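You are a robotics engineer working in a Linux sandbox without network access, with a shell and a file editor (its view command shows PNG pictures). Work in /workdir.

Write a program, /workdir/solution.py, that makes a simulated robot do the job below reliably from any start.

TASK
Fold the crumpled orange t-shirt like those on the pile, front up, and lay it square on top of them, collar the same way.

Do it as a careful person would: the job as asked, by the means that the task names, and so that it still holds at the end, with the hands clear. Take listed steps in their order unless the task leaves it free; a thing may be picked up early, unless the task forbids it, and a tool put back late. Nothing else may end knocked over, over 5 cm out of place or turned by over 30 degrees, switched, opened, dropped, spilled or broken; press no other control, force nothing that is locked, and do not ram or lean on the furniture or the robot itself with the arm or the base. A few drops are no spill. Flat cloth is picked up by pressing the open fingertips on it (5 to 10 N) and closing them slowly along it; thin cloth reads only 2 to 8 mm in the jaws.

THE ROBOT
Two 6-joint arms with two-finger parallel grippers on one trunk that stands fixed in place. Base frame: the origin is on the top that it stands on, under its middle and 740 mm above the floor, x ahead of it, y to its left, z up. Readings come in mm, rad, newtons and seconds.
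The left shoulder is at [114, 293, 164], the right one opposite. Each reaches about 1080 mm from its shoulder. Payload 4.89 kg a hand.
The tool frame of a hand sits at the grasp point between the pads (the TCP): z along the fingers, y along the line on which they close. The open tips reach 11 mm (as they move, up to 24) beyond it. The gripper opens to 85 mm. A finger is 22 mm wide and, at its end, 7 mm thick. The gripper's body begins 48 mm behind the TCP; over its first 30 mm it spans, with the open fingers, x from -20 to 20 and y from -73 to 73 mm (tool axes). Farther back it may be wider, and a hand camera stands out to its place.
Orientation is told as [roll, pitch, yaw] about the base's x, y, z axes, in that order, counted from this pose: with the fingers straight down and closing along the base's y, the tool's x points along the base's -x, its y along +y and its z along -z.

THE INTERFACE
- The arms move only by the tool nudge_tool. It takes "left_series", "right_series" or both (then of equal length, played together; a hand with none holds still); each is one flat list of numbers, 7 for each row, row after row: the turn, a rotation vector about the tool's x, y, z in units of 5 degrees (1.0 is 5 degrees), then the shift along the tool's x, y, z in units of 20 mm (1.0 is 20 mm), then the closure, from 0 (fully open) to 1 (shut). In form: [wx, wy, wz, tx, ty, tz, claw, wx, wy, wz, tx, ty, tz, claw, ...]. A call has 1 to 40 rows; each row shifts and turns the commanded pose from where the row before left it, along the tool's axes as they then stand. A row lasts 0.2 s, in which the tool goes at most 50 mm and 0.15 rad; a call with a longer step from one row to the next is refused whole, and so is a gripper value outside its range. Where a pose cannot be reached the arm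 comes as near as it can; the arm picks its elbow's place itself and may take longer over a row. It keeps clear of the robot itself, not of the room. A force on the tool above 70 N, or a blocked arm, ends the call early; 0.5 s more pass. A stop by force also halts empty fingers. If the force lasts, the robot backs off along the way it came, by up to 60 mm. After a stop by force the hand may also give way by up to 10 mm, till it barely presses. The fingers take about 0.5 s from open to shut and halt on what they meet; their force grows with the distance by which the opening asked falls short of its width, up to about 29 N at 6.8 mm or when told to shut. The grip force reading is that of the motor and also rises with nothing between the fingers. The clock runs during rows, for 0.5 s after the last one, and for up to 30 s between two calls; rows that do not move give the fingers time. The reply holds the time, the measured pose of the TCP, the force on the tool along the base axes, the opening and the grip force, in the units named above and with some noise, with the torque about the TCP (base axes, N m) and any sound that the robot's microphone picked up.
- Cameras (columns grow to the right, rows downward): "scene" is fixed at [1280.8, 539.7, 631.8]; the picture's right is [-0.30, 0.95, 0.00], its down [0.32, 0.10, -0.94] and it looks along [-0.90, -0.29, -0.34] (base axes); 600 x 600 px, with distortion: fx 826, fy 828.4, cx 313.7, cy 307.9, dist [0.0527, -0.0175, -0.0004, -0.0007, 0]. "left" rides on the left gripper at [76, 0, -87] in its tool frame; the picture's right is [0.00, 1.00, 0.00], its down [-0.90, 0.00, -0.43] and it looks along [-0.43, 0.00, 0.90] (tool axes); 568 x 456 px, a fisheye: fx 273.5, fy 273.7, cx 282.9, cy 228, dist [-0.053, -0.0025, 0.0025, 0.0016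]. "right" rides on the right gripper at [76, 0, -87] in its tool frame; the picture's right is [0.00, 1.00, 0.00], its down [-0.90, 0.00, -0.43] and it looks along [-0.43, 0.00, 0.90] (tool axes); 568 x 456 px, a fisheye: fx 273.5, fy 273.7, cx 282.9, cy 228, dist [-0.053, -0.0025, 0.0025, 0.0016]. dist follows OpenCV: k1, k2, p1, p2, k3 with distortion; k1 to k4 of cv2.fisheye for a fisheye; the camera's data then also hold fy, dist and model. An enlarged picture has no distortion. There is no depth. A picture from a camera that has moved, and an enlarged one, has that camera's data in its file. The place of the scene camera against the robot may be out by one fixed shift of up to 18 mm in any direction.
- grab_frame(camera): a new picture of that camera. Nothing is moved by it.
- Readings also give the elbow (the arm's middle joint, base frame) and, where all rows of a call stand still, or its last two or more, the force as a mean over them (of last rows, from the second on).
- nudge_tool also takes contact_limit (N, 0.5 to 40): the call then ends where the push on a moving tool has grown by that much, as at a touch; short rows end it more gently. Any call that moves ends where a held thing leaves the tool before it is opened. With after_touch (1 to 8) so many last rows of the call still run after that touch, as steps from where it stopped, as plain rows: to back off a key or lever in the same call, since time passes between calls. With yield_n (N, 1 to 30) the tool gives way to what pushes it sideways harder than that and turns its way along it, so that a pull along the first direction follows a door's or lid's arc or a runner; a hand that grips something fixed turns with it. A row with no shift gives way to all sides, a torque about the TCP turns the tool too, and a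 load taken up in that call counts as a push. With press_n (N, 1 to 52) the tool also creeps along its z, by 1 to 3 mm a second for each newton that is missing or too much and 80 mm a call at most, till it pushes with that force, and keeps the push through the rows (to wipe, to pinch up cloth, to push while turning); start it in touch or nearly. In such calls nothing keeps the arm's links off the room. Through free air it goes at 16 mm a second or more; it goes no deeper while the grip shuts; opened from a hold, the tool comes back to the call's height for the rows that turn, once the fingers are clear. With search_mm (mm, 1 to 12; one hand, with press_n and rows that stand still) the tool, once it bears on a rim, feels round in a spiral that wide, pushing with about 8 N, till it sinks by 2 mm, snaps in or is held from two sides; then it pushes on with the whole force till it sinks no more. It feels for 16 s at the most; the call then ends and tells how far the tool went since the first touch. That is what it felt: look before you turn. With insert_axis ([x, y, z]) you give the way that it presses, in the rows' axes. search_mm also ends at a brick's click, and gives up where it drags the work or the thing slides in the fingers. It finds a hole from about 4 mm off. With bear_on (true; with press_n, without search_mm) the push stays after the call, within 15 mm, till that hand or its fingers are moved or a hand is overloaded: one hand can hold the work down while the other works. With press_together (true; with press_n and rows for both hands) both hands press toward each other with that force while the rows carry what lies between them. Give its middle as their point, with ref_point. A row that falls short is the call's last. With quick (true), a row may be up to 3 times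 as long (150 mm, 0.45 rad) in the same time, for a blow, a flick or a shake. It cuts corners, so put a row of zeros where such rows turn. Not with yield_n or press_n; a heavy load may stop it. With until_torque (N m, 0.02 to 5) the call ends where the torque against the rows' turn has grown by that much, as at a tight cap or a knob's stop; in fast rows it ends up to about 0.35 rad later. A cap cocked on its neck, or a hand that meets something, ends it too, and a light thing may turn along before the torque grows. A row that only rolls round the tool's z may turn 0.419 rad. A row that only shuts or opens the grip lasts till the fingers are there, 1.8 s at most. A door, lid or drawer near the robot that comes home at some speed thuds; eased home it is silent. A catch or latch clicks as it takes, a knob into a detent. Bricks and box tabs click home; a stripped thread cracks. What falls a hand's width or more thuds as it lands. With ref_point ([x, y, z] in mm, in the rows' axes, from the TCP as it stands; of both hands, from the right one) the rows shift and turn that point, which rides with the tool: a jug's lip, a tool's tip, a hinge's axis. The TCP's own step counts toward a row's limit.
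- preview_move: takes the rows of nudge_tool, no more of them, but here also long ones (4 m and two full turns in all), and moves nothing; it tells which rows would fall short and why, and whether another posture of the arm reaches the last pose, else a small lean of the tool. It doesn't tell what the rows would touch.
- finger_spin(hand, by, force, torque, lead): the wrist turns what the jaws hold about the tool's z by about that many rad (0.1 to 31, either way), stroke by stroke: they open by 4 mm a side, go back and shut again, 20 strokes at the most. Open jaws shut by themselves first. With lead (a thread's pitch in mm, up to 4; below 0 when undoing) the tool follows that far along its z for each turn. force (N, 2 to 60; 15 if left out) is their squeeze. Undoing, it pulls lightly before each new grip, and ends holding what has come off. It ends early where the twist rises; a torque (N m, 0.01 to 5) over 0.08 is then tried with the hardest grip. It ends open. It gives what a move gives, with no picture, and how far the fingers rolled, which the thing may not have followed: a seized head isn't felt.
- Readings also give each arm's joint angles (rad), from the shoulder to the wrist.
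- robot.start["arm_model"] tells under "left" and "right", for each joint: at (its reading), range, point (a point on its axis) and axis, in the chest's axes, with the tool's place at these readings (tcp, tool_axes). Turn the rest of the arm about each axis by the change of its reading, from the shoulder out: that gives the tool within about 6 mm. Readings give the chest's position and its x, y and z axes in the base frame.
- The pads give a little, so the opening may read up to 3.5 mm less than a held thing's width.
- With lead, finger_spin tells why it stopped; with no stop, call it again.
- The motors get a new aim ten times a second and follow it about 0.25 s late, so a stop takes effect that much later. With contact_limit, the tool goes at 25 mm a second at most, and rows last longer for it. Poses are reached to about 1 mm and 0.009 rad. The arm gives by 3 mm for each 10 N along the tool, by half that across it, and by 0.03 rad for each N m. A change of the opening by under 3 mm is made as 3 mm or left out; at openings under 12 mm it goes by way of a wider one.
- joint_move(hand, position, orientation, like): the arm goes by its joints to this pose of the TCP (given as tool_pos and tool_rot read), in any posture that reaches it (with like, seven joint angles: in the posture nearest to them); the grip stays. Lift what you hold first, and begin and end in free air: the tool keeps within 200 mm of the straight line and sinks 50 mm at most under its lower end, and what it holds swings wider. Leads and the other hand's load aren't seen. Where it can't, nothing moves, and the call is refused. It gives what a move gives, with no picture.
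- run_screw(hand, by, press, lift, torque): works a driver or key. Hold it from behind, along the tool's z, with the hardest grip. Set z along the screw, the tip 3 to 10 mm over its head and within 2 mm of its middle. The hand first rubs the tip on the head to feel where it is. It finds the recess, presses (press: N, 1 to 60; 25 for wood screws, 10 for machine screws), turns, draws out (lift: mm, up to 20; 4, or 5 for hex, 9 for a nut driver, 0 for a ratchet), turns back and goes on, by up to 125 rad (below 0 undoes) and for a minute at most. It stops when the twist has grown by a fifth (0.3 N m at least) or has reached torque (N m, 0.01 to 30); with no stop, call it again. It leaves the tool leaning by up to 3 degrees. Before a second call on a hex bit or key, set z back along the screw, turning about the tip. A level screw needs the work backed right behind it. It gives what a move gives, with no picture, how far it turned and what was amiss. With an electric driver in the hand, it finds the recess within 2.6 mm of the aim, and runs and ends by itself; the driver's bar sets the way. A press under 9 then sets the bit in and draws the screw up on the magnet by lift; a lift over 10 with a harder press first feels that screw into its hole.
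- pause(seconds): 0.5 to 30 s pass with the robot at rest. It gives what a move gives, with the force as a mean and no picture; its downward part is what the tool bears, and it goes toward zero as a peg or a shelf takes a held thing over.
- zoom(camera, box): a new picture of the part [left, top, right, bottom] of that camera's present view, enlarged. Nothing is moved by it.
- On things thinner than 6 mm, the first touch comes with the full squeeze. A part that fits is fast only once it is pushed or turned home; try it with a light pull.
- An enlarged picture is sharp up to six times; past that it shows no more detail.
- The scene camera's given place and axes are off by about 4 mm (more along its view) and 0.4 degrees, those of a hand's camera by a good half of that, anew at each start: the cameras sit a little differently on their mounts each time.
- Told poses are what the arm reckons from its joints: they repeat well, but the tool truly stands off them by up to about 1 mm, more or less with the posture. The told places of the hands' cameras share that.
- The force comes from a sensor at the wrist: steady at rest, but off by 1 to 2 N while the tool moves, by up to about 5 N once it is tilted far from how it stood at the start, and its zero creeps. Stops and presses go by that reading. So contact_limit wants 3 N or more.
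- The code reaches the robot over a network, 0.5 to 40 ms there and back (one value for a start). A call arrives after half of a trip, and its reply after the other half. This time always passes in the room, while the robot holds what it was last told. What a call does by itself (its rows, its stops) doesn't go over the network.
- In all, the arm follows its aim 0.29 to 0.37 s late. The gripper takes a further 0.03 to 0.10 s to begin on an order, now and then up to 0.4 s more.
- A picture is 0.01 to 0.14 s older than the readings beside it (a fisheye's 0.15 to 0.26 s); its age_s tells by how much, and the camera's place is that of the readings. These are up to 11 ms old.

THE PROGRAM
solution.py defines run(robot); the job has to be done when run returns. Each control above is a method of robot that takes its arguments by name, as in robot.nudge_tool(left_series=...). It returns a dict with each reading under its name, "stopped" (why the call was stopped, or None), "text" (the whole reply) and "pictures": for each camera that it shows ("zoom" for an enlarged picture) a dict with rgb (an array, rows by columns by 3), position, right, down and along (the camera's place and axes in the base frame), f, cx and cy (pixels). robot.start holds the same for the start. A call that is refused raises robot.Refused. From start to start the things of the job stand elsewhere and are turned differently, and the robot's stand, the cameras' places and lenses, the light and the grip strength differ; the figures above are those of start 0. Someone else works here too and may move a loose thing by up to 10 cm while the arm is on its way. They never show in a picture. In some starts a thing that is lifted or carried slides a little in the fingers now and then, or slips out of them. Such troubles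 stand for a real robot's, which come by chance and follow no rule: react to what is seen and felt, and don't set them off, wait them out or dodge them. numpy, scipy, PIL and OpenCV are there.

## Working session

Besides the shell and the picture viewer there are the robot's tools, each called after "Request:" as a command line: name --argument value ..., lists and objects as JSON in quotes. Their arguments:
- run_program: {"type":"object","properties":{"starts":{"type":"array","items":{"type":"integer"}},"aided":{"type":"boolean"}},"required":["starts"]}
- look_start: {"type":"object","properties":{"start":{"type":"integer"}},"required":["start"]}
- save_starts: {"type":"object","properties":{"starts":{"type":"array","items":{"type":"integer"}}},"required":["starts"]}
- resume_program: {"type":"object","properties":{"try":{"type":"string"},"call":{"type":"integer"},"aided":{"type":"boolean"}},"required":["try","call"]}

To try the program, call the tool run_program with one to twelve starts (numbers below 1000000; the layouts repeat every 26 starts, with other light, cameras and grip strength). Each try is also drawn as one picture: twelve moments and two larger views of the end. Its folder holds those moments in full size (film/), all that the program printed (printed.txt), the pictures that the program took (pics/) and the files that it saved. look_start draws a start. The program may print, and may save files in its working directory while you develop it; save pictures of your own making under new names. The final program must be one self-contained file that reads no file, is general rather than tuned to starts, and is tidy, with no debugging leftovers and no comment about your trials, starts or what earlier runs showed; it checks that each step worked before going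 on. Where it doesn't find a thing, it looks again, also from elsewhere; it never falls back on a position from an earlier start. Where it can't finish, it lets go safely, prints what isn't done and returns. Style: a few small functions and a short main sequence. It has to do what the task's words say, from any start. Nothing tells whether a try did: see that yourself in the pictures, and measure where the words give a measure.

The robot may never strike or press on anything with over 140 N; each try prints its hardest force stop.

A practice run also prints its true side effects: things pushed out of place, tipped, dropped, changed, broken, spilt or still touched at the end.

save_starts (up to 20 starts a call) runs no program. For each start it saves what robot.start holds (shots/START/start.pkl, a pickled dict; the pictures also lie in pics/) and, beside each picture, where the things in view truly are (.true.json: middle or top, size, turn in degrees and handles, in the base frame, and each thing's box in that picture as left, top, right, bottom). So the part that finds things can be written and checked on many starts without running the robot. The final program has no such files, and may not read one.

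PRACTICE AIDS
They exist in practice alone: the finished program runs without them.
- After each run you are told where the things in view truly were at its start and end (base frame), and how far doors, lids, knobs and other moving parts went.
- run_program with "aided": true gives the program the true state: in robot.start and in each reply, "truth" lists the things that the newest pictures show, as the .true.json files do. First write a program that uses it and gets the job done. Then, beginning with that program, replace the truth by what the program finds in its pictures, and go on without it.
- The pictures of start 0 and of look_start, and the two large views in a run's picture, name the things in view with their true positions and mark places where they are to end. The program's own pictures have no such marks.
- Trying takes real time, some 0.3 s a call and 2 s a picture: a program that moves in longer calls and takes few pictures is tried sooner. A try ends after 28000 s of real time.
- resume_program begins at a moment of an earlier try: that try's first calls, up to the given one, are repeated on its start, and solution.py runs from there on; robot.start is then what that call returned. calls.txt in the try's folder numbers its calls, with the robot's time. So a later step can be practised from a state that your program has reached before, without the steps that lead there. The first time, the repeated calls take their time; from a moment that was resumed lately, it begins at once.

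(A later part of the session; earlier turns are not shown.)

View /workdir/view/b.png

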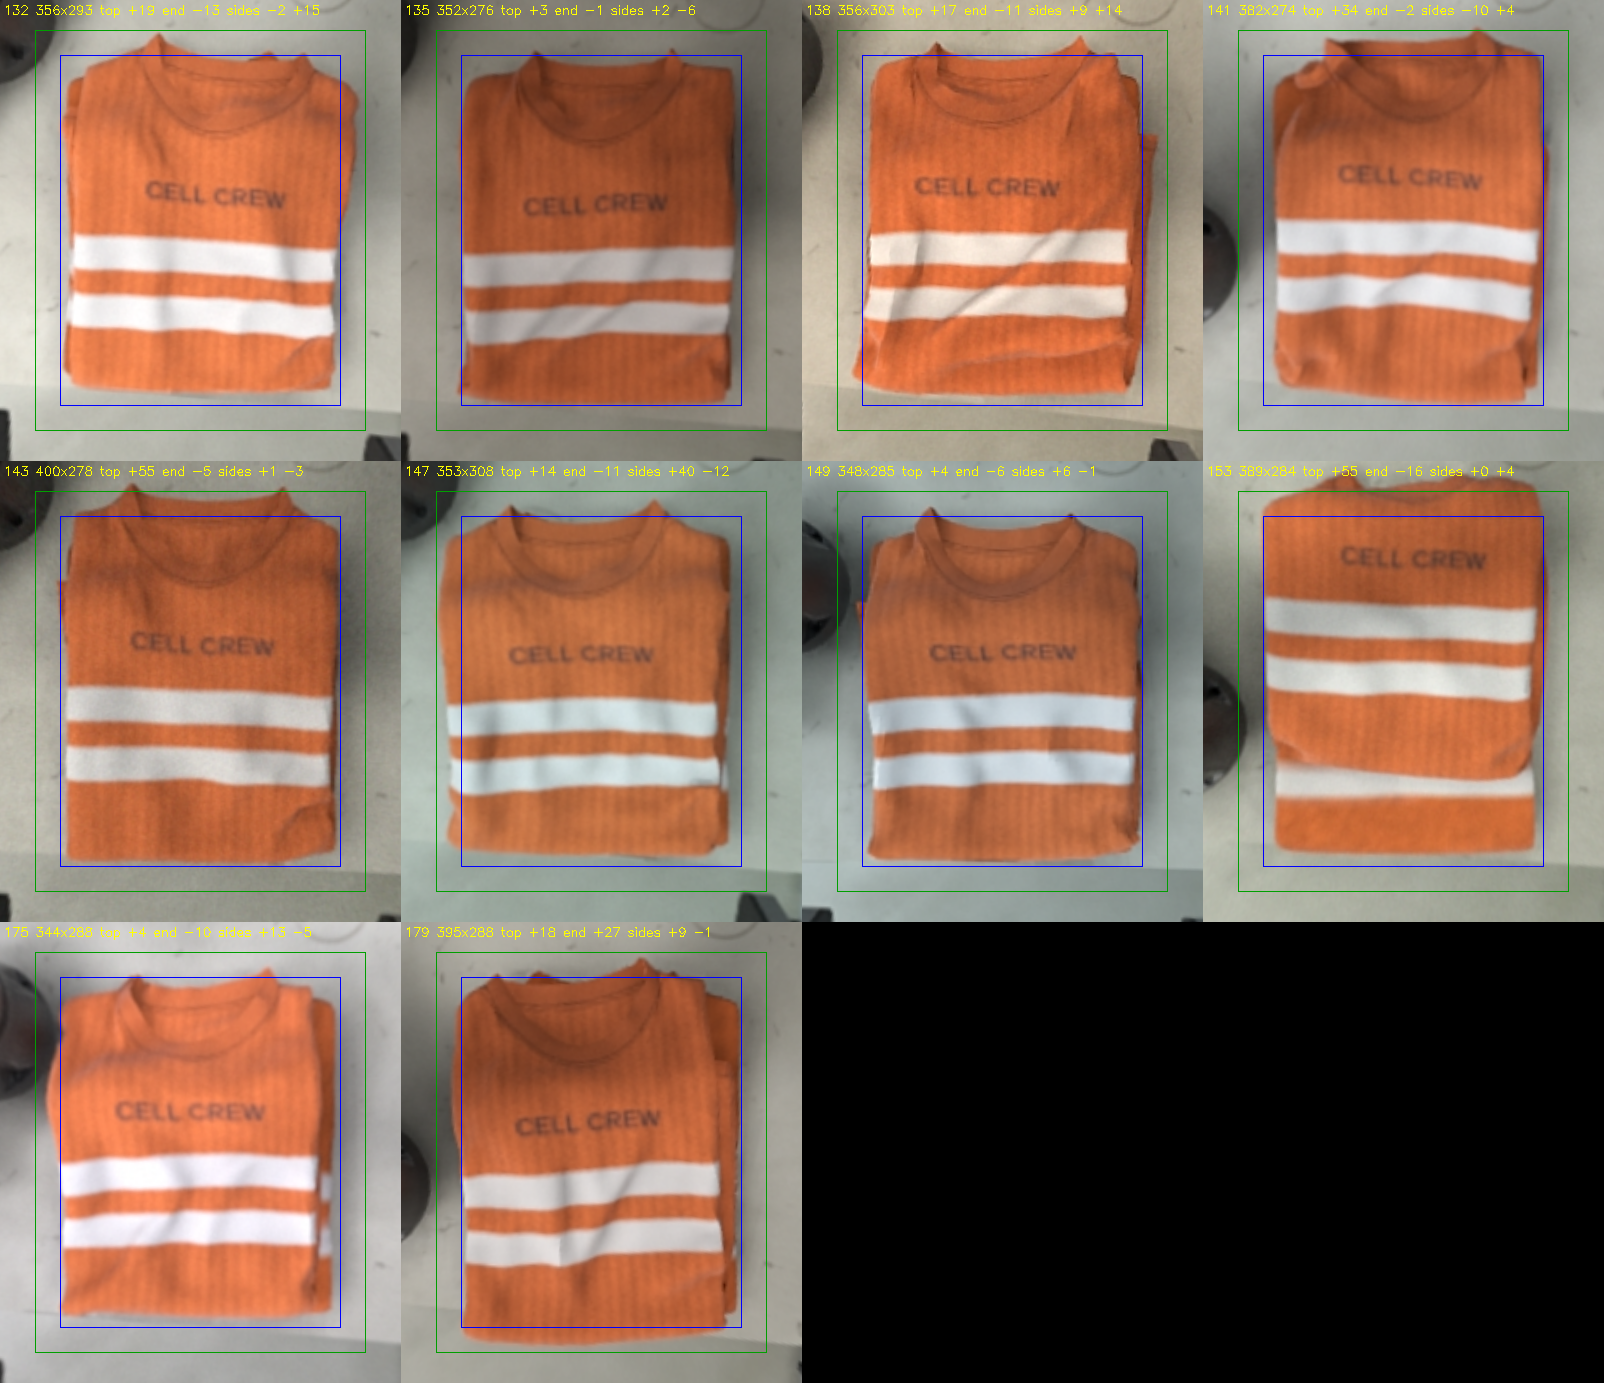

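```bash
cd /workdir && sed -n '/== pull_straight/,/== clear_up/p' runs/029_start153/log.txt | cut -c1-150 | grep -v "^  #.* p[0-9]" | head -48; echo; grep -B8 -A1 "passed its limit" runs/029_start141/log.txt | cut -c1-190 | head -14; echo; grep -B6 -A1 "no room" runs/029_start134/log.txt | cut -c1-330; echo; grep -B5 "left the tool\|slipped out" runs/029_start145/log.txt | cut -c1-200
```

```text
== pull_straight
  #136 mv3 t=261.4 r=3432 R[ 540 -652  440] F[-0.3  0.4 -0.5] w85.1 
  #138 mv13 t=265.0 r=3446 L[ 333 -529   66] F[0.8 2.4 1.5] w49.9 R[ 376 -773   69] F[0.  0.6 1. ] w49.9 
  #139 mv6 t=266.8 r=3472 L[ 335 -527   64] F[1.1 1.4 2.2] w0.0 R[ 376 -776   70] F[0.7 2.4 6.7] w7.6 
  #140 mv7 t=269.0 r=3517 L[ 340 -474  132] F[ 0.3  1.4 -0.5] w40.0 R[ 376 -776  168] F[-0.8 -0.1 -1.1] w40.5 
  #141 mv7 t=271.0 r=3520 R[ 541 -653  440] F[ 0.2 -0.5 -0.6] w84.9 
  #143 mv9 t=273.8 r=3540 L[ 333 -530   66] F[-0.3  2.5  2.4] w49.9 R[ 364 -777   68] F[-0.3  0.   2.3] w49.9 
  #144 mv6 t=275.7 r=3589 L[ 333 -526   63] F[0.4 1.1 2. ] w0.0 R[ 364 -778   71] F[3.  2.2 7.6] w8.1 
  #145 mv7 t=277.8 r=3627 L[ 338 -474  132] F[-0.4  2.  -1.2] w40.5 R[ 363 -778  168] F[-0.1 -0.7 -0.7] w40.0 
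  #146 mv7 t=279.8 r=3629 R[ 541 -650  438] F[-0.7  0.1 -0.7] w85.1 
  #148 mv9 t=282.6 r=3645 L[ 325 -532   65] F[0.7 2.5 0.4] w50.4 R[ 358 -779   68] F[-0.2  0.5  0.9] w50.8 
  #149 mv6 t=284.5 r=3682 L[ 326 -528   63] F[0.9 2.1 2.5] w0.0 R[ 358 -779   70] F[0.3 1.2 4.4] w6.9 
  #150 mv7 t=286.6 r=3711 L[ 331 -476  131] F[-0.3  2.  -1.2] w40.5 R[ 357 -779  168] F[-0.6 -0.1 -0.7] w40.7 
== lies_square
  #151 mv7 t=288.7 r=3714 R[ 540 -650  440] F[ 0.2 -0.5 -0.7] w85.1 
  lies_square -> False
== pull_straight
  #153 mv3 t=290.2 r=3718 R[ 540 -652  439] F[ 0.6 -0.1 -0.3] w85.1 
  #155 mv9 t=293.6 r=3742 L[ 320 -532   66] F[-0.8  2.8  1.2] w51.3 R[ 349 -778   69] F[0.3 0.1 1.4] w50.4 
  #156 mv6 t=295.5 r=3780 L[ 320 -529   63] F[0.6 0.7 0.7] w0.0 R[ 350 -779   70] F[-0.9  1.7  5.7] w4.4 
  #157 mv7 t=297.8 r=3810 L[ 328 -477  132] F[-0.1  2.7 -0.4] w40.5 R[ 350 -780  169] F[-0.6  0.1 -0.6] w40.0 
  #158 mv7 t=299.9 r=3812 R[ 540 -652  439] F[ 0.2 -0.6 -1. ] w85.1 
  #160 mv9 t=302.8 r=3825 L[ 317 -532   65] F[0.  2.3 0.7] w49.7 R[ 346 -776   70] F[-0.3  0.3  1.3] w50.8 
  #161 mv6 t=305.2 r=3868 L[ 318 -528   63] F[-0.5  1.3  0.6] w0.0 R[ 345 -775   71] F[1.7 2.7 4.1] w4.4 
  #162 mv7 t=307.4 r=3897 L[ 326 -477  132] F[ 0.5  2.8 -0.8] w39.6 R[ 344 -765  169] F[-1.1  0.2  0.2] w40.5 
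  #163 mv7 t=309.4 r=3899 R[ 540 -651  439] F[ 0.4 -0.3 -0.8] w85.1 
  #165 mv9 t=312.3 r=3913 L[ 314 -531   65] F[-0.7  1.7  0.7] w48.3 R[ 340 -776   70] F[0.  0.5 1.6] w50.4 
  #166 mv6 t=314.1 r=3945 L[ 315 -529   63] F[1.2 1.8 0.7] w0.0 R[ 340 -775   71] F[-0.4  1.6  2.7] w2.8 
  #167 mv7 t=316.5 r=3969 L[ 326 -478  132] F[-0.1  2.1 -0.2] w40.5 R[ 339 -765  169] F[0.7 0.2 0.2] w40.0 
== lies_square
  #168 mv7 t=318.7 r=3971 R[ 539 -653  440] F[ 0.2 -0.2 -1.5] w85.1 
  lies_square -> False
== clear_up

  #73 p21 left [[479, -234, 14], [121, -293, 6], [61, 196, 1], [494, 310, 21], [159, 356, 11]] 46.0
  #74 p22 right
  lift_by_fold -> False
== lift_by_side
  #75 mv3 t=124.7 r=2013 L[380 190 430] F[ 0.5  0.2 -0.4] w85.1 R[ 381 -190  430] F[ 0.5  0.  -0.1] w84.7 
  #76 p23 left [[479, -234, 14], [121, -293, 6], [61, 196, 1], [494, 310, 21], [159, 356, 11]] 46.0
  #77 p24 right
  side_line -> {'left': ([478., 297.]), 'right': ([ 456., -219.])}
  #78 mv10 t=128.7 r=2077 L[489 298  61] F[-1.3 -1.5  5.4] w77.2 R[ 457 -221   28] F[ 0.1  0.5 -0.7] w44.9 stopped in row 10 (left hand): the force on the tool passed its limit at 74 N (the 
  !! a move was stopped: stopped in row 10 (left hand): the force on the tool passed its limit at 74 N (the readings are from after the stop); the commanded pose is now the measured one
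== pick_up

  #30 mv20 t=46.5 r=807 L[255 302 406] F[-1.3 -2.6 -0.3] w2.5 R[ 244 -349   50] F[-0.4 -0.6  0.1] w4.5 
  #31 mv7 t=48.5 r=844 R[ 270 -364  142] F[ 0.  -1.3 -0.8] w39.5 
== take_shoulder
  #32 mv8 t=50.8 r=873 R[ 340 -131  400] F[-0.7 -1.1 -0.4] w85.1 
  #33 p11 right
  find_neck -> (([148., -18.]), np.int64(-158), (2.9))
  !! an arm has no room for a move ('right', 'table', 52, '10/11', array([142.6, 206.8,  28.4]), array([1. , 0.7, 1.5, 1.7, 1. , 0.8])) ('between', np.float64(-51.0626220978629))
  #34 mv7 t=53.1 r=901 R[ 355 -132  498] F[-0.7 -0.6 -0.5] w39.5 

  #46 mv11 t=84.7 r=1420 L[333 295 608] F[-0.9  0.2 -0.2] w5.6 R[ 331 -294  608] F[-0.2  0.5 -0.8] w4.3 
  #47 mv15 t=87.5 r=1454 L[332 329 607] F[-0.3 -2.5  0.1] w5.3 R[ 331 -328  608] F[ 0.1  3.4 -0.6] w4.3 stopped in row 11 (right hand): the force on the tool changed by as much as was asked; the
  stretch -> 656.4
  lift_by_fold -> True
== fold_sides
  #48 mv26 t=90.9 r=1515 L[157 328 292] F[ 1.4  4.  -2.3] w0.0 R[ 156 -328  305] F[-0.6  0.6 -2.5] w4.3 stopped in row 14 (left hand): the held thing left the tool; the commanded pose is now the
  !! a move was stopped: stopped in row 14 (left hand): the held thing left the tool; the commanded pose is now the measured one
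--
  lowest_corner -> [ 415.4 -144.2 306.8]
  #59 mv4 t=108.8 r=1703 L[ 416 -144  307] F[-4.9  0.7  1.5] w85.2 
  #60 mv3 t=110.9 r=1721 L[ 415 -145  316] F[-5.   1.1  1.3] w3.1 
  #61 mv16 t=115.0 r=1824 L[299 360 619] F[-0.8 -0.1 -0.1] w3.1 R[ 300 -359  621] F[ 0.4  2.2 -0.7] w4.0 
  #62 mv14 t=117.3 r=1871 L[300 387 618] F[-0.7  1.4 -1.7] w3.1 R[ 300 -387  622] F[-0.3  0.4 -0.2] w0.0 stopped in row 9 (left hand): the force on the tool changed by as much as was asked; the c
  !! the shirt slipped out of a hand
```

```bash
cd /workdir && cat dev/yoke.py | head -30; grep -h "find_neck\|stretch ->" runs/029_start{134,149,153,145,141}/log.txt | tr -d '\n' | sed 's/stretch -> /s/g; s/find_neck -> /N/g; s/  */ /g'
```

```text
import sys,glob,pickle; sys.path.insert(0,'/workdir/dev')
from main import *
np.set_printoptions(suppress=True,precision=0,linewidth=200)
ims=[]
for r in sys.argv[1].split(','):
  for f in sorted(glob.glob(f'/workdir/runs/{r}/*take_shoulder.pkl'))[int(sys.argv[2]):]:
    d=pickle.load(open(f,'rb')); t=d['truth']; h='left' if '_left_' in f else 'right'
    print(f.split('/')[-2][4:],f.split('/')[-1][:5],d['tcp'][OTHER[h]][0],'neck',np.array(t['neck']),np.array(t['own_corners']).astype(int).tolist())
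    im=cv2.resize(d['rgb'][40:290,:,::-1],None,fx=.7,fy=.7).copy(); cv2.putText(im,f.split('/')[-2][9:]+f.split('/')[-1][:5],(3,14),0,.5,(0,255,255),1); ims.append(im)
while len(ims)%4: ims.append(ims[0]*0)
cv2.imwrite('/workdir/view/a.png',np.vstack([np.hstack(ims[i:i+4]) for i in range(0,len(ims),4)]))
 s798.2 N(([148., -18.]), np.int64(-158), (2.9)) s823.0 N(([198., -4.]), np.int64(150), (7.0)) s835.1 N(([ 220., -184.]), np.int64(-166), (5.9)) s814.7 N(([218., 202.]), np.int64(170), (8.0)) s811.3 N(([156., 16.]), np.int64(-168), (3.4)) s623.8 s796.7 N(([196., 202.]), np.int64(170), (6.5)) s807.4 N(([192., -28.]), np.int64(-164), (4.9)) s817.8 N(([316., 226.]), np.int64(154), (3.6)) s823.4 N(([264., 38.]), np.int64(-140), (3.5)) s831.0 N(([310., 214.]), np.int64(156), (3.2)) s830.5 N(([256., -48.]), np.int64(-148), (5.4)) s599.9 s648.4 s799.1 N(([310., 50.]), np.int64(150), (1.9)) s845.4 N(([174., -22.]), np.int64(-170), (6.4)) s804.6 N(([234., 50.]), np.int64(146), (1.4)) s612.0 s624.0 s646.0 s802.7 N(([234., -36.]), np.int64(-146), (5.3)) s637.1 s656.4 s684.0 s769.1 N(([272., -36.]), np.int64(-170), (6.2)) s779.2 N(([282., 20.]), np.int64(162), (4.1)) s767.5 N(([296., 2.]), np.int64(-156), (4.5)) s454.8 s679.6 s811.1 N(([264., 4.]), np.int64(158), (3.4)) s601.7 s641.3 s726.9 N(([ 286., -286.]), np.int64(-164), (4.8)) s802.9 N(([294., 34.]), np.int64(138), (4.0)) s604.1 s634.6 s645.9
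```

```bash
cd /workdir && python dev/yoke.py '029_*' 0 | cut -c1-140
```

```text
start132 p11_r [362. 301. 406.] neck [223. -71.   2.] [[316, 250, 22], [352, 321, 377], [230, 270, 1], [364, -249, 1]]
start134 p11_r [255. 302. 406.] neck [186. -21.   2.] [[268, 292, 10], [252, 321, 371], [130, 248, 1], [277, -220, 2]]
start134 p15_l [ 254. -313.  418.] neck [ 246. -326.  120.] [[189, -94, 6], [196, 220, 5], [138, -63, 2], [254, -328, 427]]
start134 p19_r [255. 320. 423.] neck [256. -29.   2.] [[205, 354, 25], [261, 335, 407], [147, 289, 1], [236, -192, 23]]
start134 p23_l [ 255. -311.  413.] neck [ 242. -310.   69.] [[259, -96, 2], [216, 206, 2], [119, -29, 1], [258, -343, 393]]
start134 p27_r [255. 310. 412.] neck [243. -65.   2.] [[243, 277, 2], [260, 317, 368], [184, 233, 1], [238, -235, 1]]
start134 p38_l [ 254. -302.  405.] neck [ 278. -311.  125.] [[182, -64, 6], [190, 198, 11], [102, -74, 1], [261, -280, 377]]
start135 p11_r [365. 301. 406.] neck [223. -56.   2.] [[275, 228, 26], [354, 320, 401], [226, 236, 1], [375, -267, 7]]
start138 p11_r [340. 299. 401.] neck [195. -78.   2.] [[311, 161, 2], [346, 317, 387], [208, 210, 1], [336, -303, 5]]
start141 p16_l [ 348. -310.  412.] neck [263.   3.   2.] [[310, -269, 6], [334, -330, 395], [267, -318, 1], [321, 228, 9]]
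start141 p30_r [348. 271. 374.] neck [300. 288.  94.] [[280, 35, 2], [309, -282, 11], [157, 0, 3], [357, 294, 349]]
start141 p34_l [ 346. -305.  408.] neck [298.  15.   4.] [[301, -300, 8], [357, -330, 410], [243, -260, 1], [342, 217, 6]]
start143 p11_r [364. 303. 405.] neck [210. -77.   2.] [[365, 273, 2], [366, 321, 381], [218, 231, 1], [385, -256, 1]]
start145 p11_r [339. 305. 408.] neck [242.  -9.  28.] [[310, 255, 15], [333, 335, 399], [233, 284, 1], [347, -237, 6]]
start145 p27_r [339. 290. 393.] neck [314. 267. 333.] [[312, 78, 5], [327, -212, 10], [226, 227, 2], [390, 312, 304]]
start145 p31_l [ 339. -293.  398.] neck [298.  95.   2.] [[323, -344, 77], [339, -301, 414], [293, -164, 1], [414, 109, 15]]
start145 p35_r [339. 289. 393.] neck [313. 286. 344.] [[242, 49, 10], [343, -160, 19], [257, 234, 1], [401, 277, 310]]
start147 p11_r [363. 299. 402.] neck [219. -61.   2.] [[309, 251, 17], [361, 326, 378], [241, 277, 1], [365, -260, 12]]
start149 p11_r [314. 307. 410.] neck [222. -37.  12.] [[367, 280, -29], [314, 327, 392], [215, 242, 1], [305, -248, 4]]
start149 p15_l [ 313. -311.  415.] neck [ 256. -329.  127.] [[303, -96, 2], [316, 232, 5], [170, -73, 1], [309, -327, 386]]
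start149 p19_r [314. 315. 417.] neck [283.  17.  11.] [[282, 262, 2], [314, 340, 407], [194, 253, 1], [273, -230, 2]]
start149 p23_l [ 314. -318.  421.] neck [ 269. -348.  141.] [[287, -127, 2], [320, 219, 2], [177, -89, 1], [314, -332, 398]]
start149 p27_r [313. 318. 421.] neck [254. -17.  12.] [[307, 244, 2], [309, 333, 398], [198, 234, 1], [298, -234, 2]]
start153 p11_l [ 348. -303.  407.] neck [299.  37.   2.] [[315, -189, 7], [349, -334, 381], [302, -310, 1], [299, 213, 25]]
start153 p18_r [348. 323. 428.] neck [262. 342.  69.] [[278, 119, 2], [298, -239, 2], [170, 5, 1], [349, 311, 442]]
start153 p22_l [ 346. -306.  408.] neck [225.  45.   2.] [[349, -312, 16], [333, -332, 387], [207, -285, 1], [366, 232, 7]]
start175 p11_r [313. 295. 399.] neck [215. -36.   2.] [[282, 237, 10], [319, 329, 396], [205, 270, 1], [292, -267, 12]]
start179 p11_l [ 349. -301.  403.] neck [268.  66.   2.] [[299, -218, 6], [342, -329, 377], [231, -296, 1], [279, 226, 1]]
```

View /workdir/view/a.png

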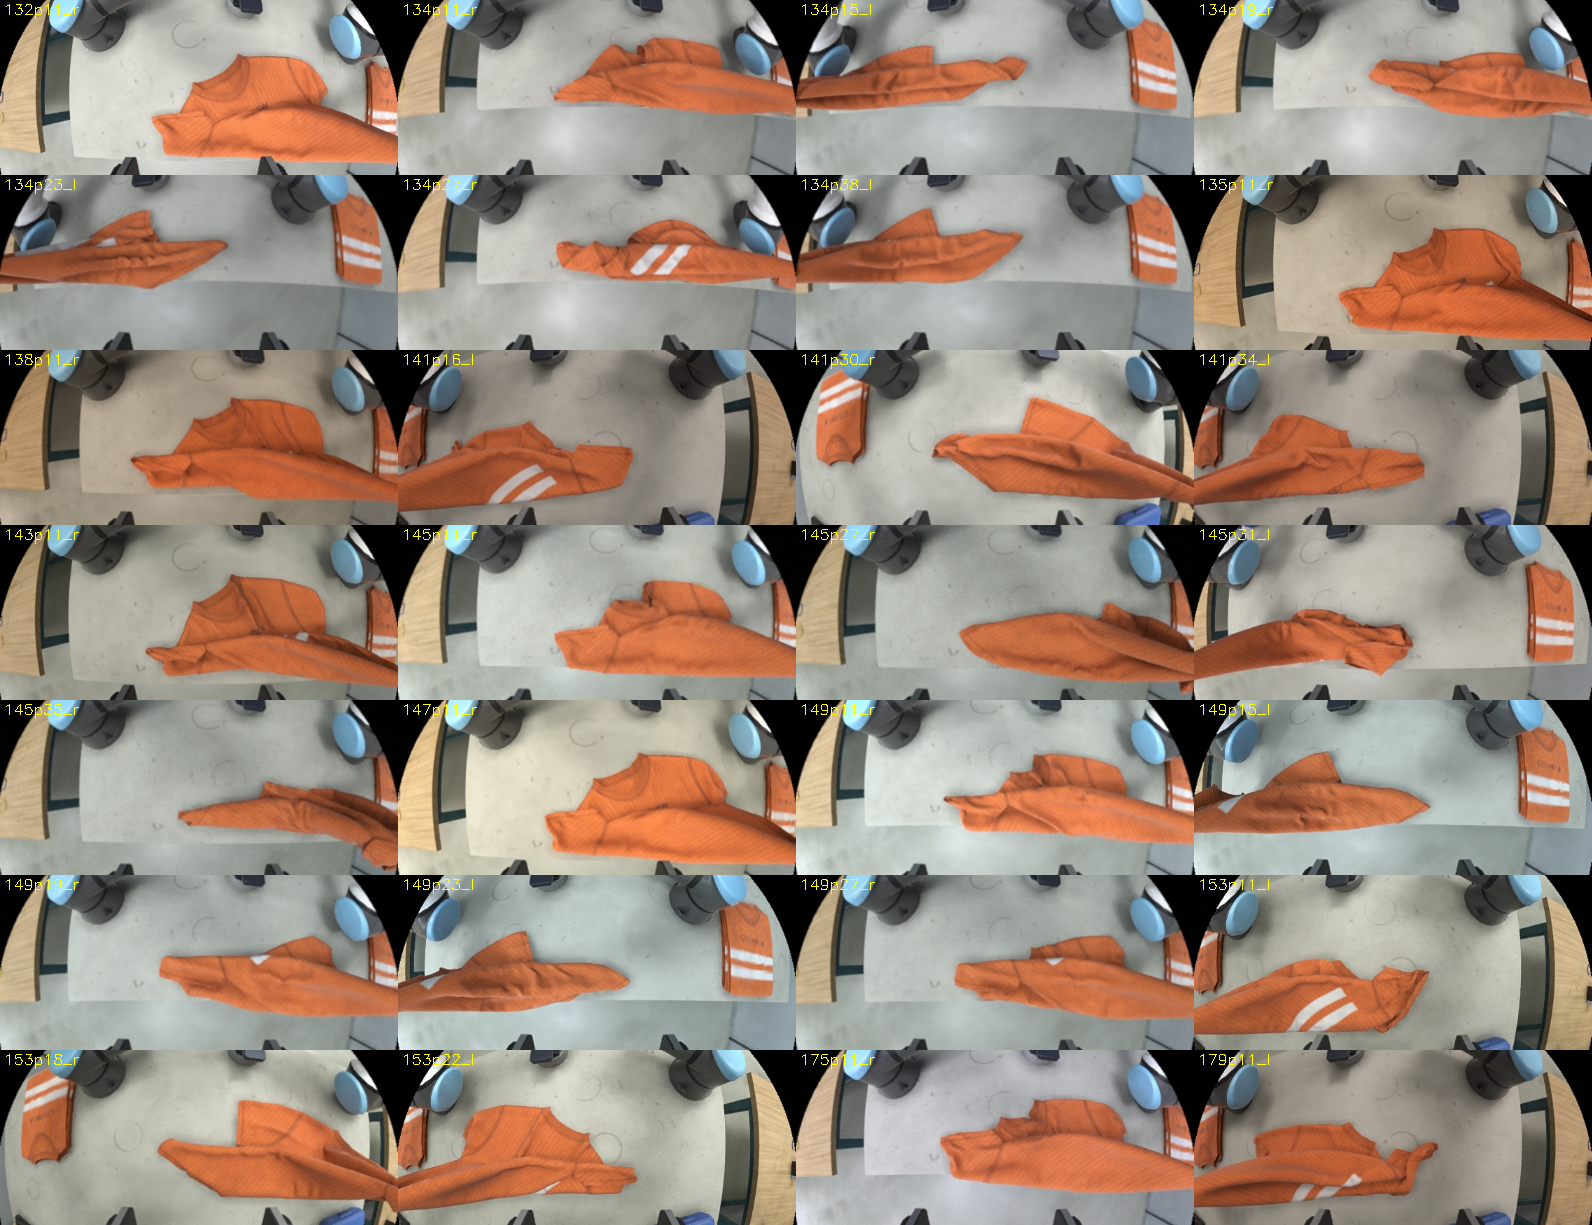

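```bash
cd /workdir && wc -l src/*.py && cat src/a_core.py src/b_see.py
```

```text
  187 src/a_core.py
  170 src/b_see.py
  178 src/c_move.py
  134 src/d_hands.py
  195 src/e_unfold.py
  133 src/f_fold.py
  274 src/g_stack.py
 1271 total
from collections import namedtuple
from contextlib import suppress
from dataclasses import dataclass
from functools import partial, wraps
from itertools import permutations, product

import cv2
import numpy as np
from scipy import ndimage as ndi
from scipy.spatial.transform import Rotation as Rot

HANDS = ("left", "right")
SIDE = {"left": 1, "right": -1}
OTHER = {"left": "right", "right": "left"}
EX, EY, EZ = np.eye(3)
FINGERS_DOWN = np.diag([-1.0, 1, -1])

# The right arm; the left one is its mirror image.
SHOULDER = np.array([60.0, -420, 164])
UPPER_ARM, FOREARM, WRIST_OFFSET, WRIST, TOOL = 425, 392, 134, 100, 242
JOINT_RANGE = np.array([[-2.96, 2.96], [-1.65, 1.95], [0.15, 2.86], [-1.15, 4.76], [0.25, 2.89], [-3.05, 3.05]])
OPEN, SHUT = 85, 0
CAMERA_MOUNT = np.array([76.0, 0, -87])


class Setback(Exception):
    """A step did not work out."""


class Miss(Setback):
    """A step failed without harm, and can simply be done again."""


def require(condition, trouble):
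    if not condition:
        raise Setback(trouble)


# ---------------------------------------------------------------- geometry

def vec(*values):
    return np.array(values, float)


def norm(v):
    return np.linalg.norm(v, axis=-1)


def unit(v):
    v = np.asarray(v, float)
    return v / (norm(v)[..., None] + 1e-12)


def at(point, z):
    return vec(point[0], point[1], z)


def turn(axis, degrees):
    return Rot.from_rotvec(unit(axis) * np.radians(degrees)).as_matrix()


def heading(degrees):
    return vec(np.cos(np.radians(degrees)), np.sin(np.radians(degrees)))


def bearing_of(direction):
    return np.degrees(np.arctan2(direction[1], direction[0]))


def left_of(direction):
    return vec(-direction[1], direction[0])


def rotated(offsets, degrees):
    return offsets @ turn(EZ, degrees)[:2, :2].T


def wrapped(degrees):
    return (degrees + 180) % 360 - 180


def tilted(axes, toward, degrees):
    """The tool's axes with the fingers swung toward a level direction."""
    return turn(np.cross(-EZ, at(toward, 0)), degrees) @ axes


def tool_axes(fingers, camera_side):
    z = unit(fingers)
    x = unit(camera_side - z * np.dot(camera_side, z))
    return np.column_stack([x, np.cross(z, x), z])


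# ---------------------------------------------------------------- arm model

def mirror(hand):
    return vec(1, -SIDE[hand], 1)


def joints_for(hand, p, R):
    """Joint angles for tool poses (elbow up); NaN where out of reach."""
    m = mirror(hand)
    p, R = np.reshape(p, (-1, 3)) * m, np.reshape(R, (-1, 3, 3)) * np.outer(m, m)
    z = R[:, :, 2]
    w = p - TOOL * z - SHOULDER
    with np.errstate(invalid="ignore"):
        q1 = np.arctan2(w[:, 1], w[:, 0]) - np.arcsin(WRIST_OFFSET / norm(w[:, :2]))
        out = np.column_stack([np.cos(q1), np.sin(q1), 0 * q1])
        across = np.cross(EZ, out)
        a = unit(np.cross(z, across))
        x, y = ((w - WRIST * a) * out).sum(1), w[:, 2] - WRIST * a[:, 2]
        q3 = np.arccos((x * x + y * y - UPPER_ARM ** 2 - FOREARM ** 2) / (2 * UPPER_ARM * FOREARM))
    q2 = np.arctan2(x, y) - np.arctan2(FOREARM * np.sin(q3), UPPER_ARM + FOREARM * np.cos(q3))
    q4 = (q2 + q3 + np.arctan2(a[:, 2], (a * out).sum(1)) + 1.335) % (2 * np.pi) - 1.335
    q5 = np.arccos(np.clip((z * across).sum(1), -1, 1))
    q6 = np.arctan2((a * R[:, :, 1]).sum(1), -(a * R[:, :, 0]).sum(1))
    return np.column_stack([q1, q2, q3, q4, q5, q6])


def skeleton(hand, q):
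    """The arm's corner points from the shoulder to the TCP, and the tool's axes."""
    q1, q2, q3, q4, q5, q6 = np.reshape(q, (-1, 6)).T[:, :, None]
    out = np.cos(q1) * EX + np.sin(q1) * EY
    across = np.cross(EZ, out)

    def ray(angle):
        return np.sin(angle) * out + np.cos(angle) * EZ

    a = ray(q2 + q3 - q4 + np.pi / 2)
    z = np.cos(q5) * across + np.sin(q5) * np.cross(across, a)
    x = np.sin(q6) * np.cross(z, -a) - np.cos(q6) * a
    links = [SHOULDER + 0 * a, 138 * across, UPPER_ARM * ray(q2), -131 * across, FOREARM * ray(q2 + q3),
             127 * across, WRIST * a, TOOL * z]
    m = mirror(hand)
    return np.cumsum(np.stack(links, 1), 1) * m, np.stack([x, np.cross(z, x), z], -1) * np.outer(m, m)


def rod(a, b, radius, count):
    centres = np.linspace(a, b, count, axis=-2)
    return np.concatenate([centres, np.full(centres.shape[:-1] + (1,), radius)], -1)


MAST = np.vstack([rod(vec(0, 0, 110), vec(-190, 0, 860), 18, 22), rod(vec(-80, 0, 100), vec(65, 0, 100), 30, 5),
                  [[-195, 0, 900, 60], [0, 0, 30, 50]]])


def arm_balls(hand, q):
    """Balls (x, y, z, radius) that cover the upper arm, the forearm, the wrist, the gripper and the upper arm's thick root."""
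    P, R = skeleton(hand, q)

    def link(i, radius, count):
        return rod(P[:, i], P[:, i + 1], radius, count)

    def on_tool(a, b, radius, count):
        return rod(P[:, 7] + R @ vec(*a), P[:, 7] + R @ vec(*b), radius, count)

    gripper = [on_tool((0, 0, -200), (0, 0, -100), 42, 4), on_tool((0, -48, -62), (0, 48, -62), 24, 4),
               on_tool((86, 0, -105), (86, 0, -105), 32, 1), on_tool((0, 0, -25), (0, 0, 5), 18, 2)]
    return (np.hstack([link(0, 66, 4), link(1, 48, 9), link(2, 66, 3)]), link(3, 42, 9),
            np.hstack([link(4, 48, 4), link(5, 48, 3)]), np.hstack(gripper), link(1, 80, 11)[:, :3])


def gap(a, b):
    a, b = a[..., :, None, :], b[..., None, :, :]
    return (norm(a[..., :3] - b[..., :3]) - a[..., 3] - b[..., 3]).min((-1, -2))


def margins(hand, q, bounds):
    q = np.reshape(q, (-1, 6))
    upper, fore, wrist, gripper = parts = arm_balls(hand, q)[:4]
    whole, end = np.hstack(parts), np.hstack([wrist, gripper])
    foot = rod(at(SHOULDER, 10) * mirror(hand), SHOULDER * mirror(hand), 104, 4)
    return dict(joint=300 * np.minimum(q - JOINT_RANGE[:, 0], JOINT_RANGE[:, 1] - q).min(1),
                back=(whole[..., 0] - whole[..., 3]).min(1) - bounds[0],
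                front=bounds[1] - (whole[..., 0] + whole[..., 3]).max(1),
                table=(gripper[:, :-2, 2] - gripper[:, :-2, 3]).min(1), wrist=wrist[..., 2].min(1) - 75,
                mast=gap(whole, MAST), foot=gap(end, foot), upper=gap(end, upper) - 28, fore=gap(gripper, fore))


def clearance(hand, q, bounds):
    """How far (mm) each posture keeps from the joints' ends, the bench, the workspace's bounds and the robot."""
    return np.nan_to_num(np.min(list(margins(hand, q, bounds).values()), 0), nan=-999)


def clearance_between(q_left, q_right):
    return gap(np.hstack(arm_balls("left", q_left)), np.hstack(arm_balls("right", q_right))) - 12


# ---------------------------------------------------------------- pictures

CELL = 2.0
GRID = np.stack(np.meshgrid(np.arange(-200, 760, CELL), np.arange(-1100, 1100, CELL), indexing="ij"), -1)
FINGERS_ROW = 38


def disc(radius):
    return cv2.getStructuringElement(cv2.MORPH_ELLIPSE, (2 * int(radius) + 1,) * 2)


def morph(mask, operation, radius):
    return cv2.morphologyEx(mask.astype(np.uint8), operation, disc(radius)) > 0


def blobs(mask, least):
    """The connected parts of a mask, the largest first."""
    labels, _ = ndi.label(mask)
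    sizes = np.bincount(labels[mask], minlength=1)
    return [labels == i for i in np.argsort(-sizes) if sizes[i] >= least]


def lifted(points, z):
    return np.concatenate([points, np.full(points.shape[:-1] + (1,), float(z))], -1)


def orange_in(rgb):
    red, green, blue = np.log(cv2.GaussianBlur(rgb.astype(np.float32), (0, 0), 0.8) + 4).transpose(2, 0, 1)
    redness, yellowness = red - green, green - blue
    grey = (red > np.log(60)) & (abs(redness) < 0.2)
    cast = np.median(redness[grey]) if grey.any() else 0
    return (redness - cast > 0.35) & (yellowness > 0.12) & (red > np.log(28))


class View:
    """A hand camera's picture together with the camera's place."""

    def __init__(self, data):
        self.rgb = data["rgb"]
        self.position = np.array(data["position"], float)
        self.axes = np.array([data["right"], data["down"], data["along"]], float)
        self.focal, self.centre = vec(data["f"], data["fy"]), vec(data["cx"], data["cy"])
        self.distortion = [*data["dist"][::-1], 1]
        self.orange = orange_in(self.rgb)

    def project(self, points):
        local = (points - self.position) @ self.axes.T
        angle = np.minimum(np.arctan2(norm(local[..., :2]), local[..., 2]), 1.6)
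        radius = angle * np.polyval(self.distortion, angle ** 2)
        return unit(local[..., :2]) * radius[..., None] * self.focal + self.centre

    def sample(self, image, points):
        pixels = self.project(points).astype(np.float32)
        return cv2.remap(image.astype(np.float32), pixels[..., 0], pixels[..., 1], cv2.INTER_LINEAR)

    def unhidden(self):
        """The pixels inside the lens's circle and ahead of the fingers."""
        offset = np.dstack(np.indices(self.orange.shape)[::-1]) - self.centre
        return (norm(offset) < self.focal[0]) & (offset[..., 1] < FINGERS_ROW)


class Patch:
    """Cloth as seen from above, on the grid of the bench."""

    def __init__(self, mask, orange, seen):
        self.orange = mask & orange
        self.whole = seen[mask].all()
        self.points = GRID[mask]
        self.centre = self.points.mean(0)
        self.area = len(self.points) * CELL ** 2
        self.stripes = GRID[morph(mask & ~orange, cv2.MORPH_OPEN, 4)]
        contours, _ = cv2.findContours(mask.astype(np.uint8), cv2.RETR_EXTERNAL, cv2.CHAIN_APPROX_NONE)
        columns, rows = max(contours, key=len)[:, 0].T
        self.outline = GRID[rows, columns]


def end_of(points, through, direction, band=8):
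    """Where the points end along a line."""
    offsets = points - through
    near = abs(offsets @ left_of(direction)) < band
    require(near.any(), "the cloth is not where it should lie")
    return through + direction * (offsets[near] @ direction).max()


def square_to(stripes, roughly):
    """The direction that crosses the stripes at right angles."""
    ways = [rotated(roughly, angle) for angle in np.arange(-20, 20, 0.5)]
    return min(ways, key=lambda way: np.ptp(np.percentile(stripes @ way, [1, 99])))


def patches(views, z, half_width=np.inf):
    """The pieces of cloth that all views agree on at a height, the largest first."""
    points = lifted(GRID, z)
    seen = np.array([view.sample(view.unhidden(), points) > 0.5 for view in views])
    orange = [morph(view.sample(view.orange, points) > 0.5, cv2.MORPH_OPEN, 1) for view in views]
    cloth = [ndi.binary_fill_holes(morph(mask, cv2.MORPH_CLOSE, 12)) for mask in orange]

    def agreed(masks):
        return np.any(masks, 0) & (masks | ~seen).all(0) & (abs(GRID[..., 1]) < half_width)

    return [Patch(mask, agreed(orange), seen.any(0)) for mask in blobs(agreed(cloth), 8000 / CELL ** 2)]


def bench_edge(views):
    """The x at which the bench's top ends: the long straight line that all views put in one place."""
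    points = lifted(GRID[GRID[:, 0, 0] > 250, ::2], 0)
    scores = []
    for view in views:
        shade = view.sample(np.log(view.rgb.mean(2) + 4), points)
        usable = view.sample(morph(view.unhidden() & ~view.orange, cv2.MORPH_ERODE, 4), points) > 0.5
        step = abs(ndi.gaussian_filter(shade, (1.5, 5), order=(1, 0))) * usable
        near = abs(points[0, :, 1] - view.position[1]) < 450
        scores.append(np.percentile(step[:, near], 60, axis=1))
    score = ndi.gaussian_filter1d(np.min(ndi.maximum_filter1d(scores, 5), 0), 2)
    return points[score.argmax(), 0, 0] if score.max() > 0.004 else None


Rectangle = namedtuple("Rectangle", "centre collar length width")


def folded_shape(patch):
    """A folded shirt's rectangle; the collar lies at the end away from the stripes."""
    centre, size, angle = cv2.minAreaRect(patch.outline.astype(np.float32))
    along = heading(angle if size[0] > size[1] else angle + 90)
    require(len(patch.stripes) > 500, "no stripes show on the folded shirt")
    collar = along * np.sign((centre - patch.stripes.mean(0)) @ along)
    return Rectangle(vec(*centre), collar, max(size), min(size))


def neckline(across):
    """Points of the shirt's top edge, upward and leftward from the middle of its neck."""
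    return np.column_stack([np.interp(abs(across), [0, 30, 55, 77, 90, 211], [0, 2, 9, 19, 4, -39]), across])


def find_neck(patch, bearings, across):
    """The middle of the neck on the side toward the robot, the bearing in which it points, and the outline's misfit."""
    rim = patch.orange & ~ndi.binary_erosion(patch.orange)
    distance = CELL * cv2.distanceTransform((~rim).astype(np.uint8), cv2.DIST_L2, 3)
    places = GRID[rim & (np.cumsum(patch.orange, 0) < 4)]
    fits = []
    for bearing in bearings:
        points = places[:, None] + rotated(neckline(across), bearing)
        misfits = ndi.map_coordinates(distance, ((points - GRID[0, 0]) / CELL).T, order=1, mode="nearest")
        misfits = np.sqrt((misfits ** 2).mean(0))
        fits.append((places[misfits.argmin()], bearing, misfits.min()))
    return min(fits, key=lambda fit: fit[2])


def lowest_corner(views, holder):
    """A point just above the lowest tip of the cloth that hangs from a hand, carved out of its outlines; None if none shows."""
    offsets = np.stack(np.meshgrid(*[np.arange(-220, 220, 4.0)] * 2), -1)
    shapes = [morph(np.any(blobs(view.orange, 600)[:1] or [view.orange], 0), cv2.MORPH_CLOSE, 5) for view in views]
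    shapes = [morph(shape, cv2.MORPH_DILATE, 1) for shape in shapes]

    def sections(points):
        inside = np.all([view.sample(shape, points) > 0.5 for view, shape in zip(views, shapes)], 0)
        return [points[mask] for mask in blobs(inside, 3)]

    levels = TIP_HEIGHT + np.arange(-100, 250, 4)
    for z in levels:
        # The lines of sight sink on behind a low tip, so the sections are cones that sink faster.
        heights = z - norm(offsets) * max(TIP_HEIGHT - z, 0) / 150
        cone = np.dstack([holder[:2] + offsets, np.maximum(heights, levels[0])])
        for tip in sections(cone):
            near = [point for part in sections(cone + 20 * EZ) for point in part[norm(part - tip.mean(0)) < 45]]
            if near:
                return np.mean(near, 0)
    return None
```

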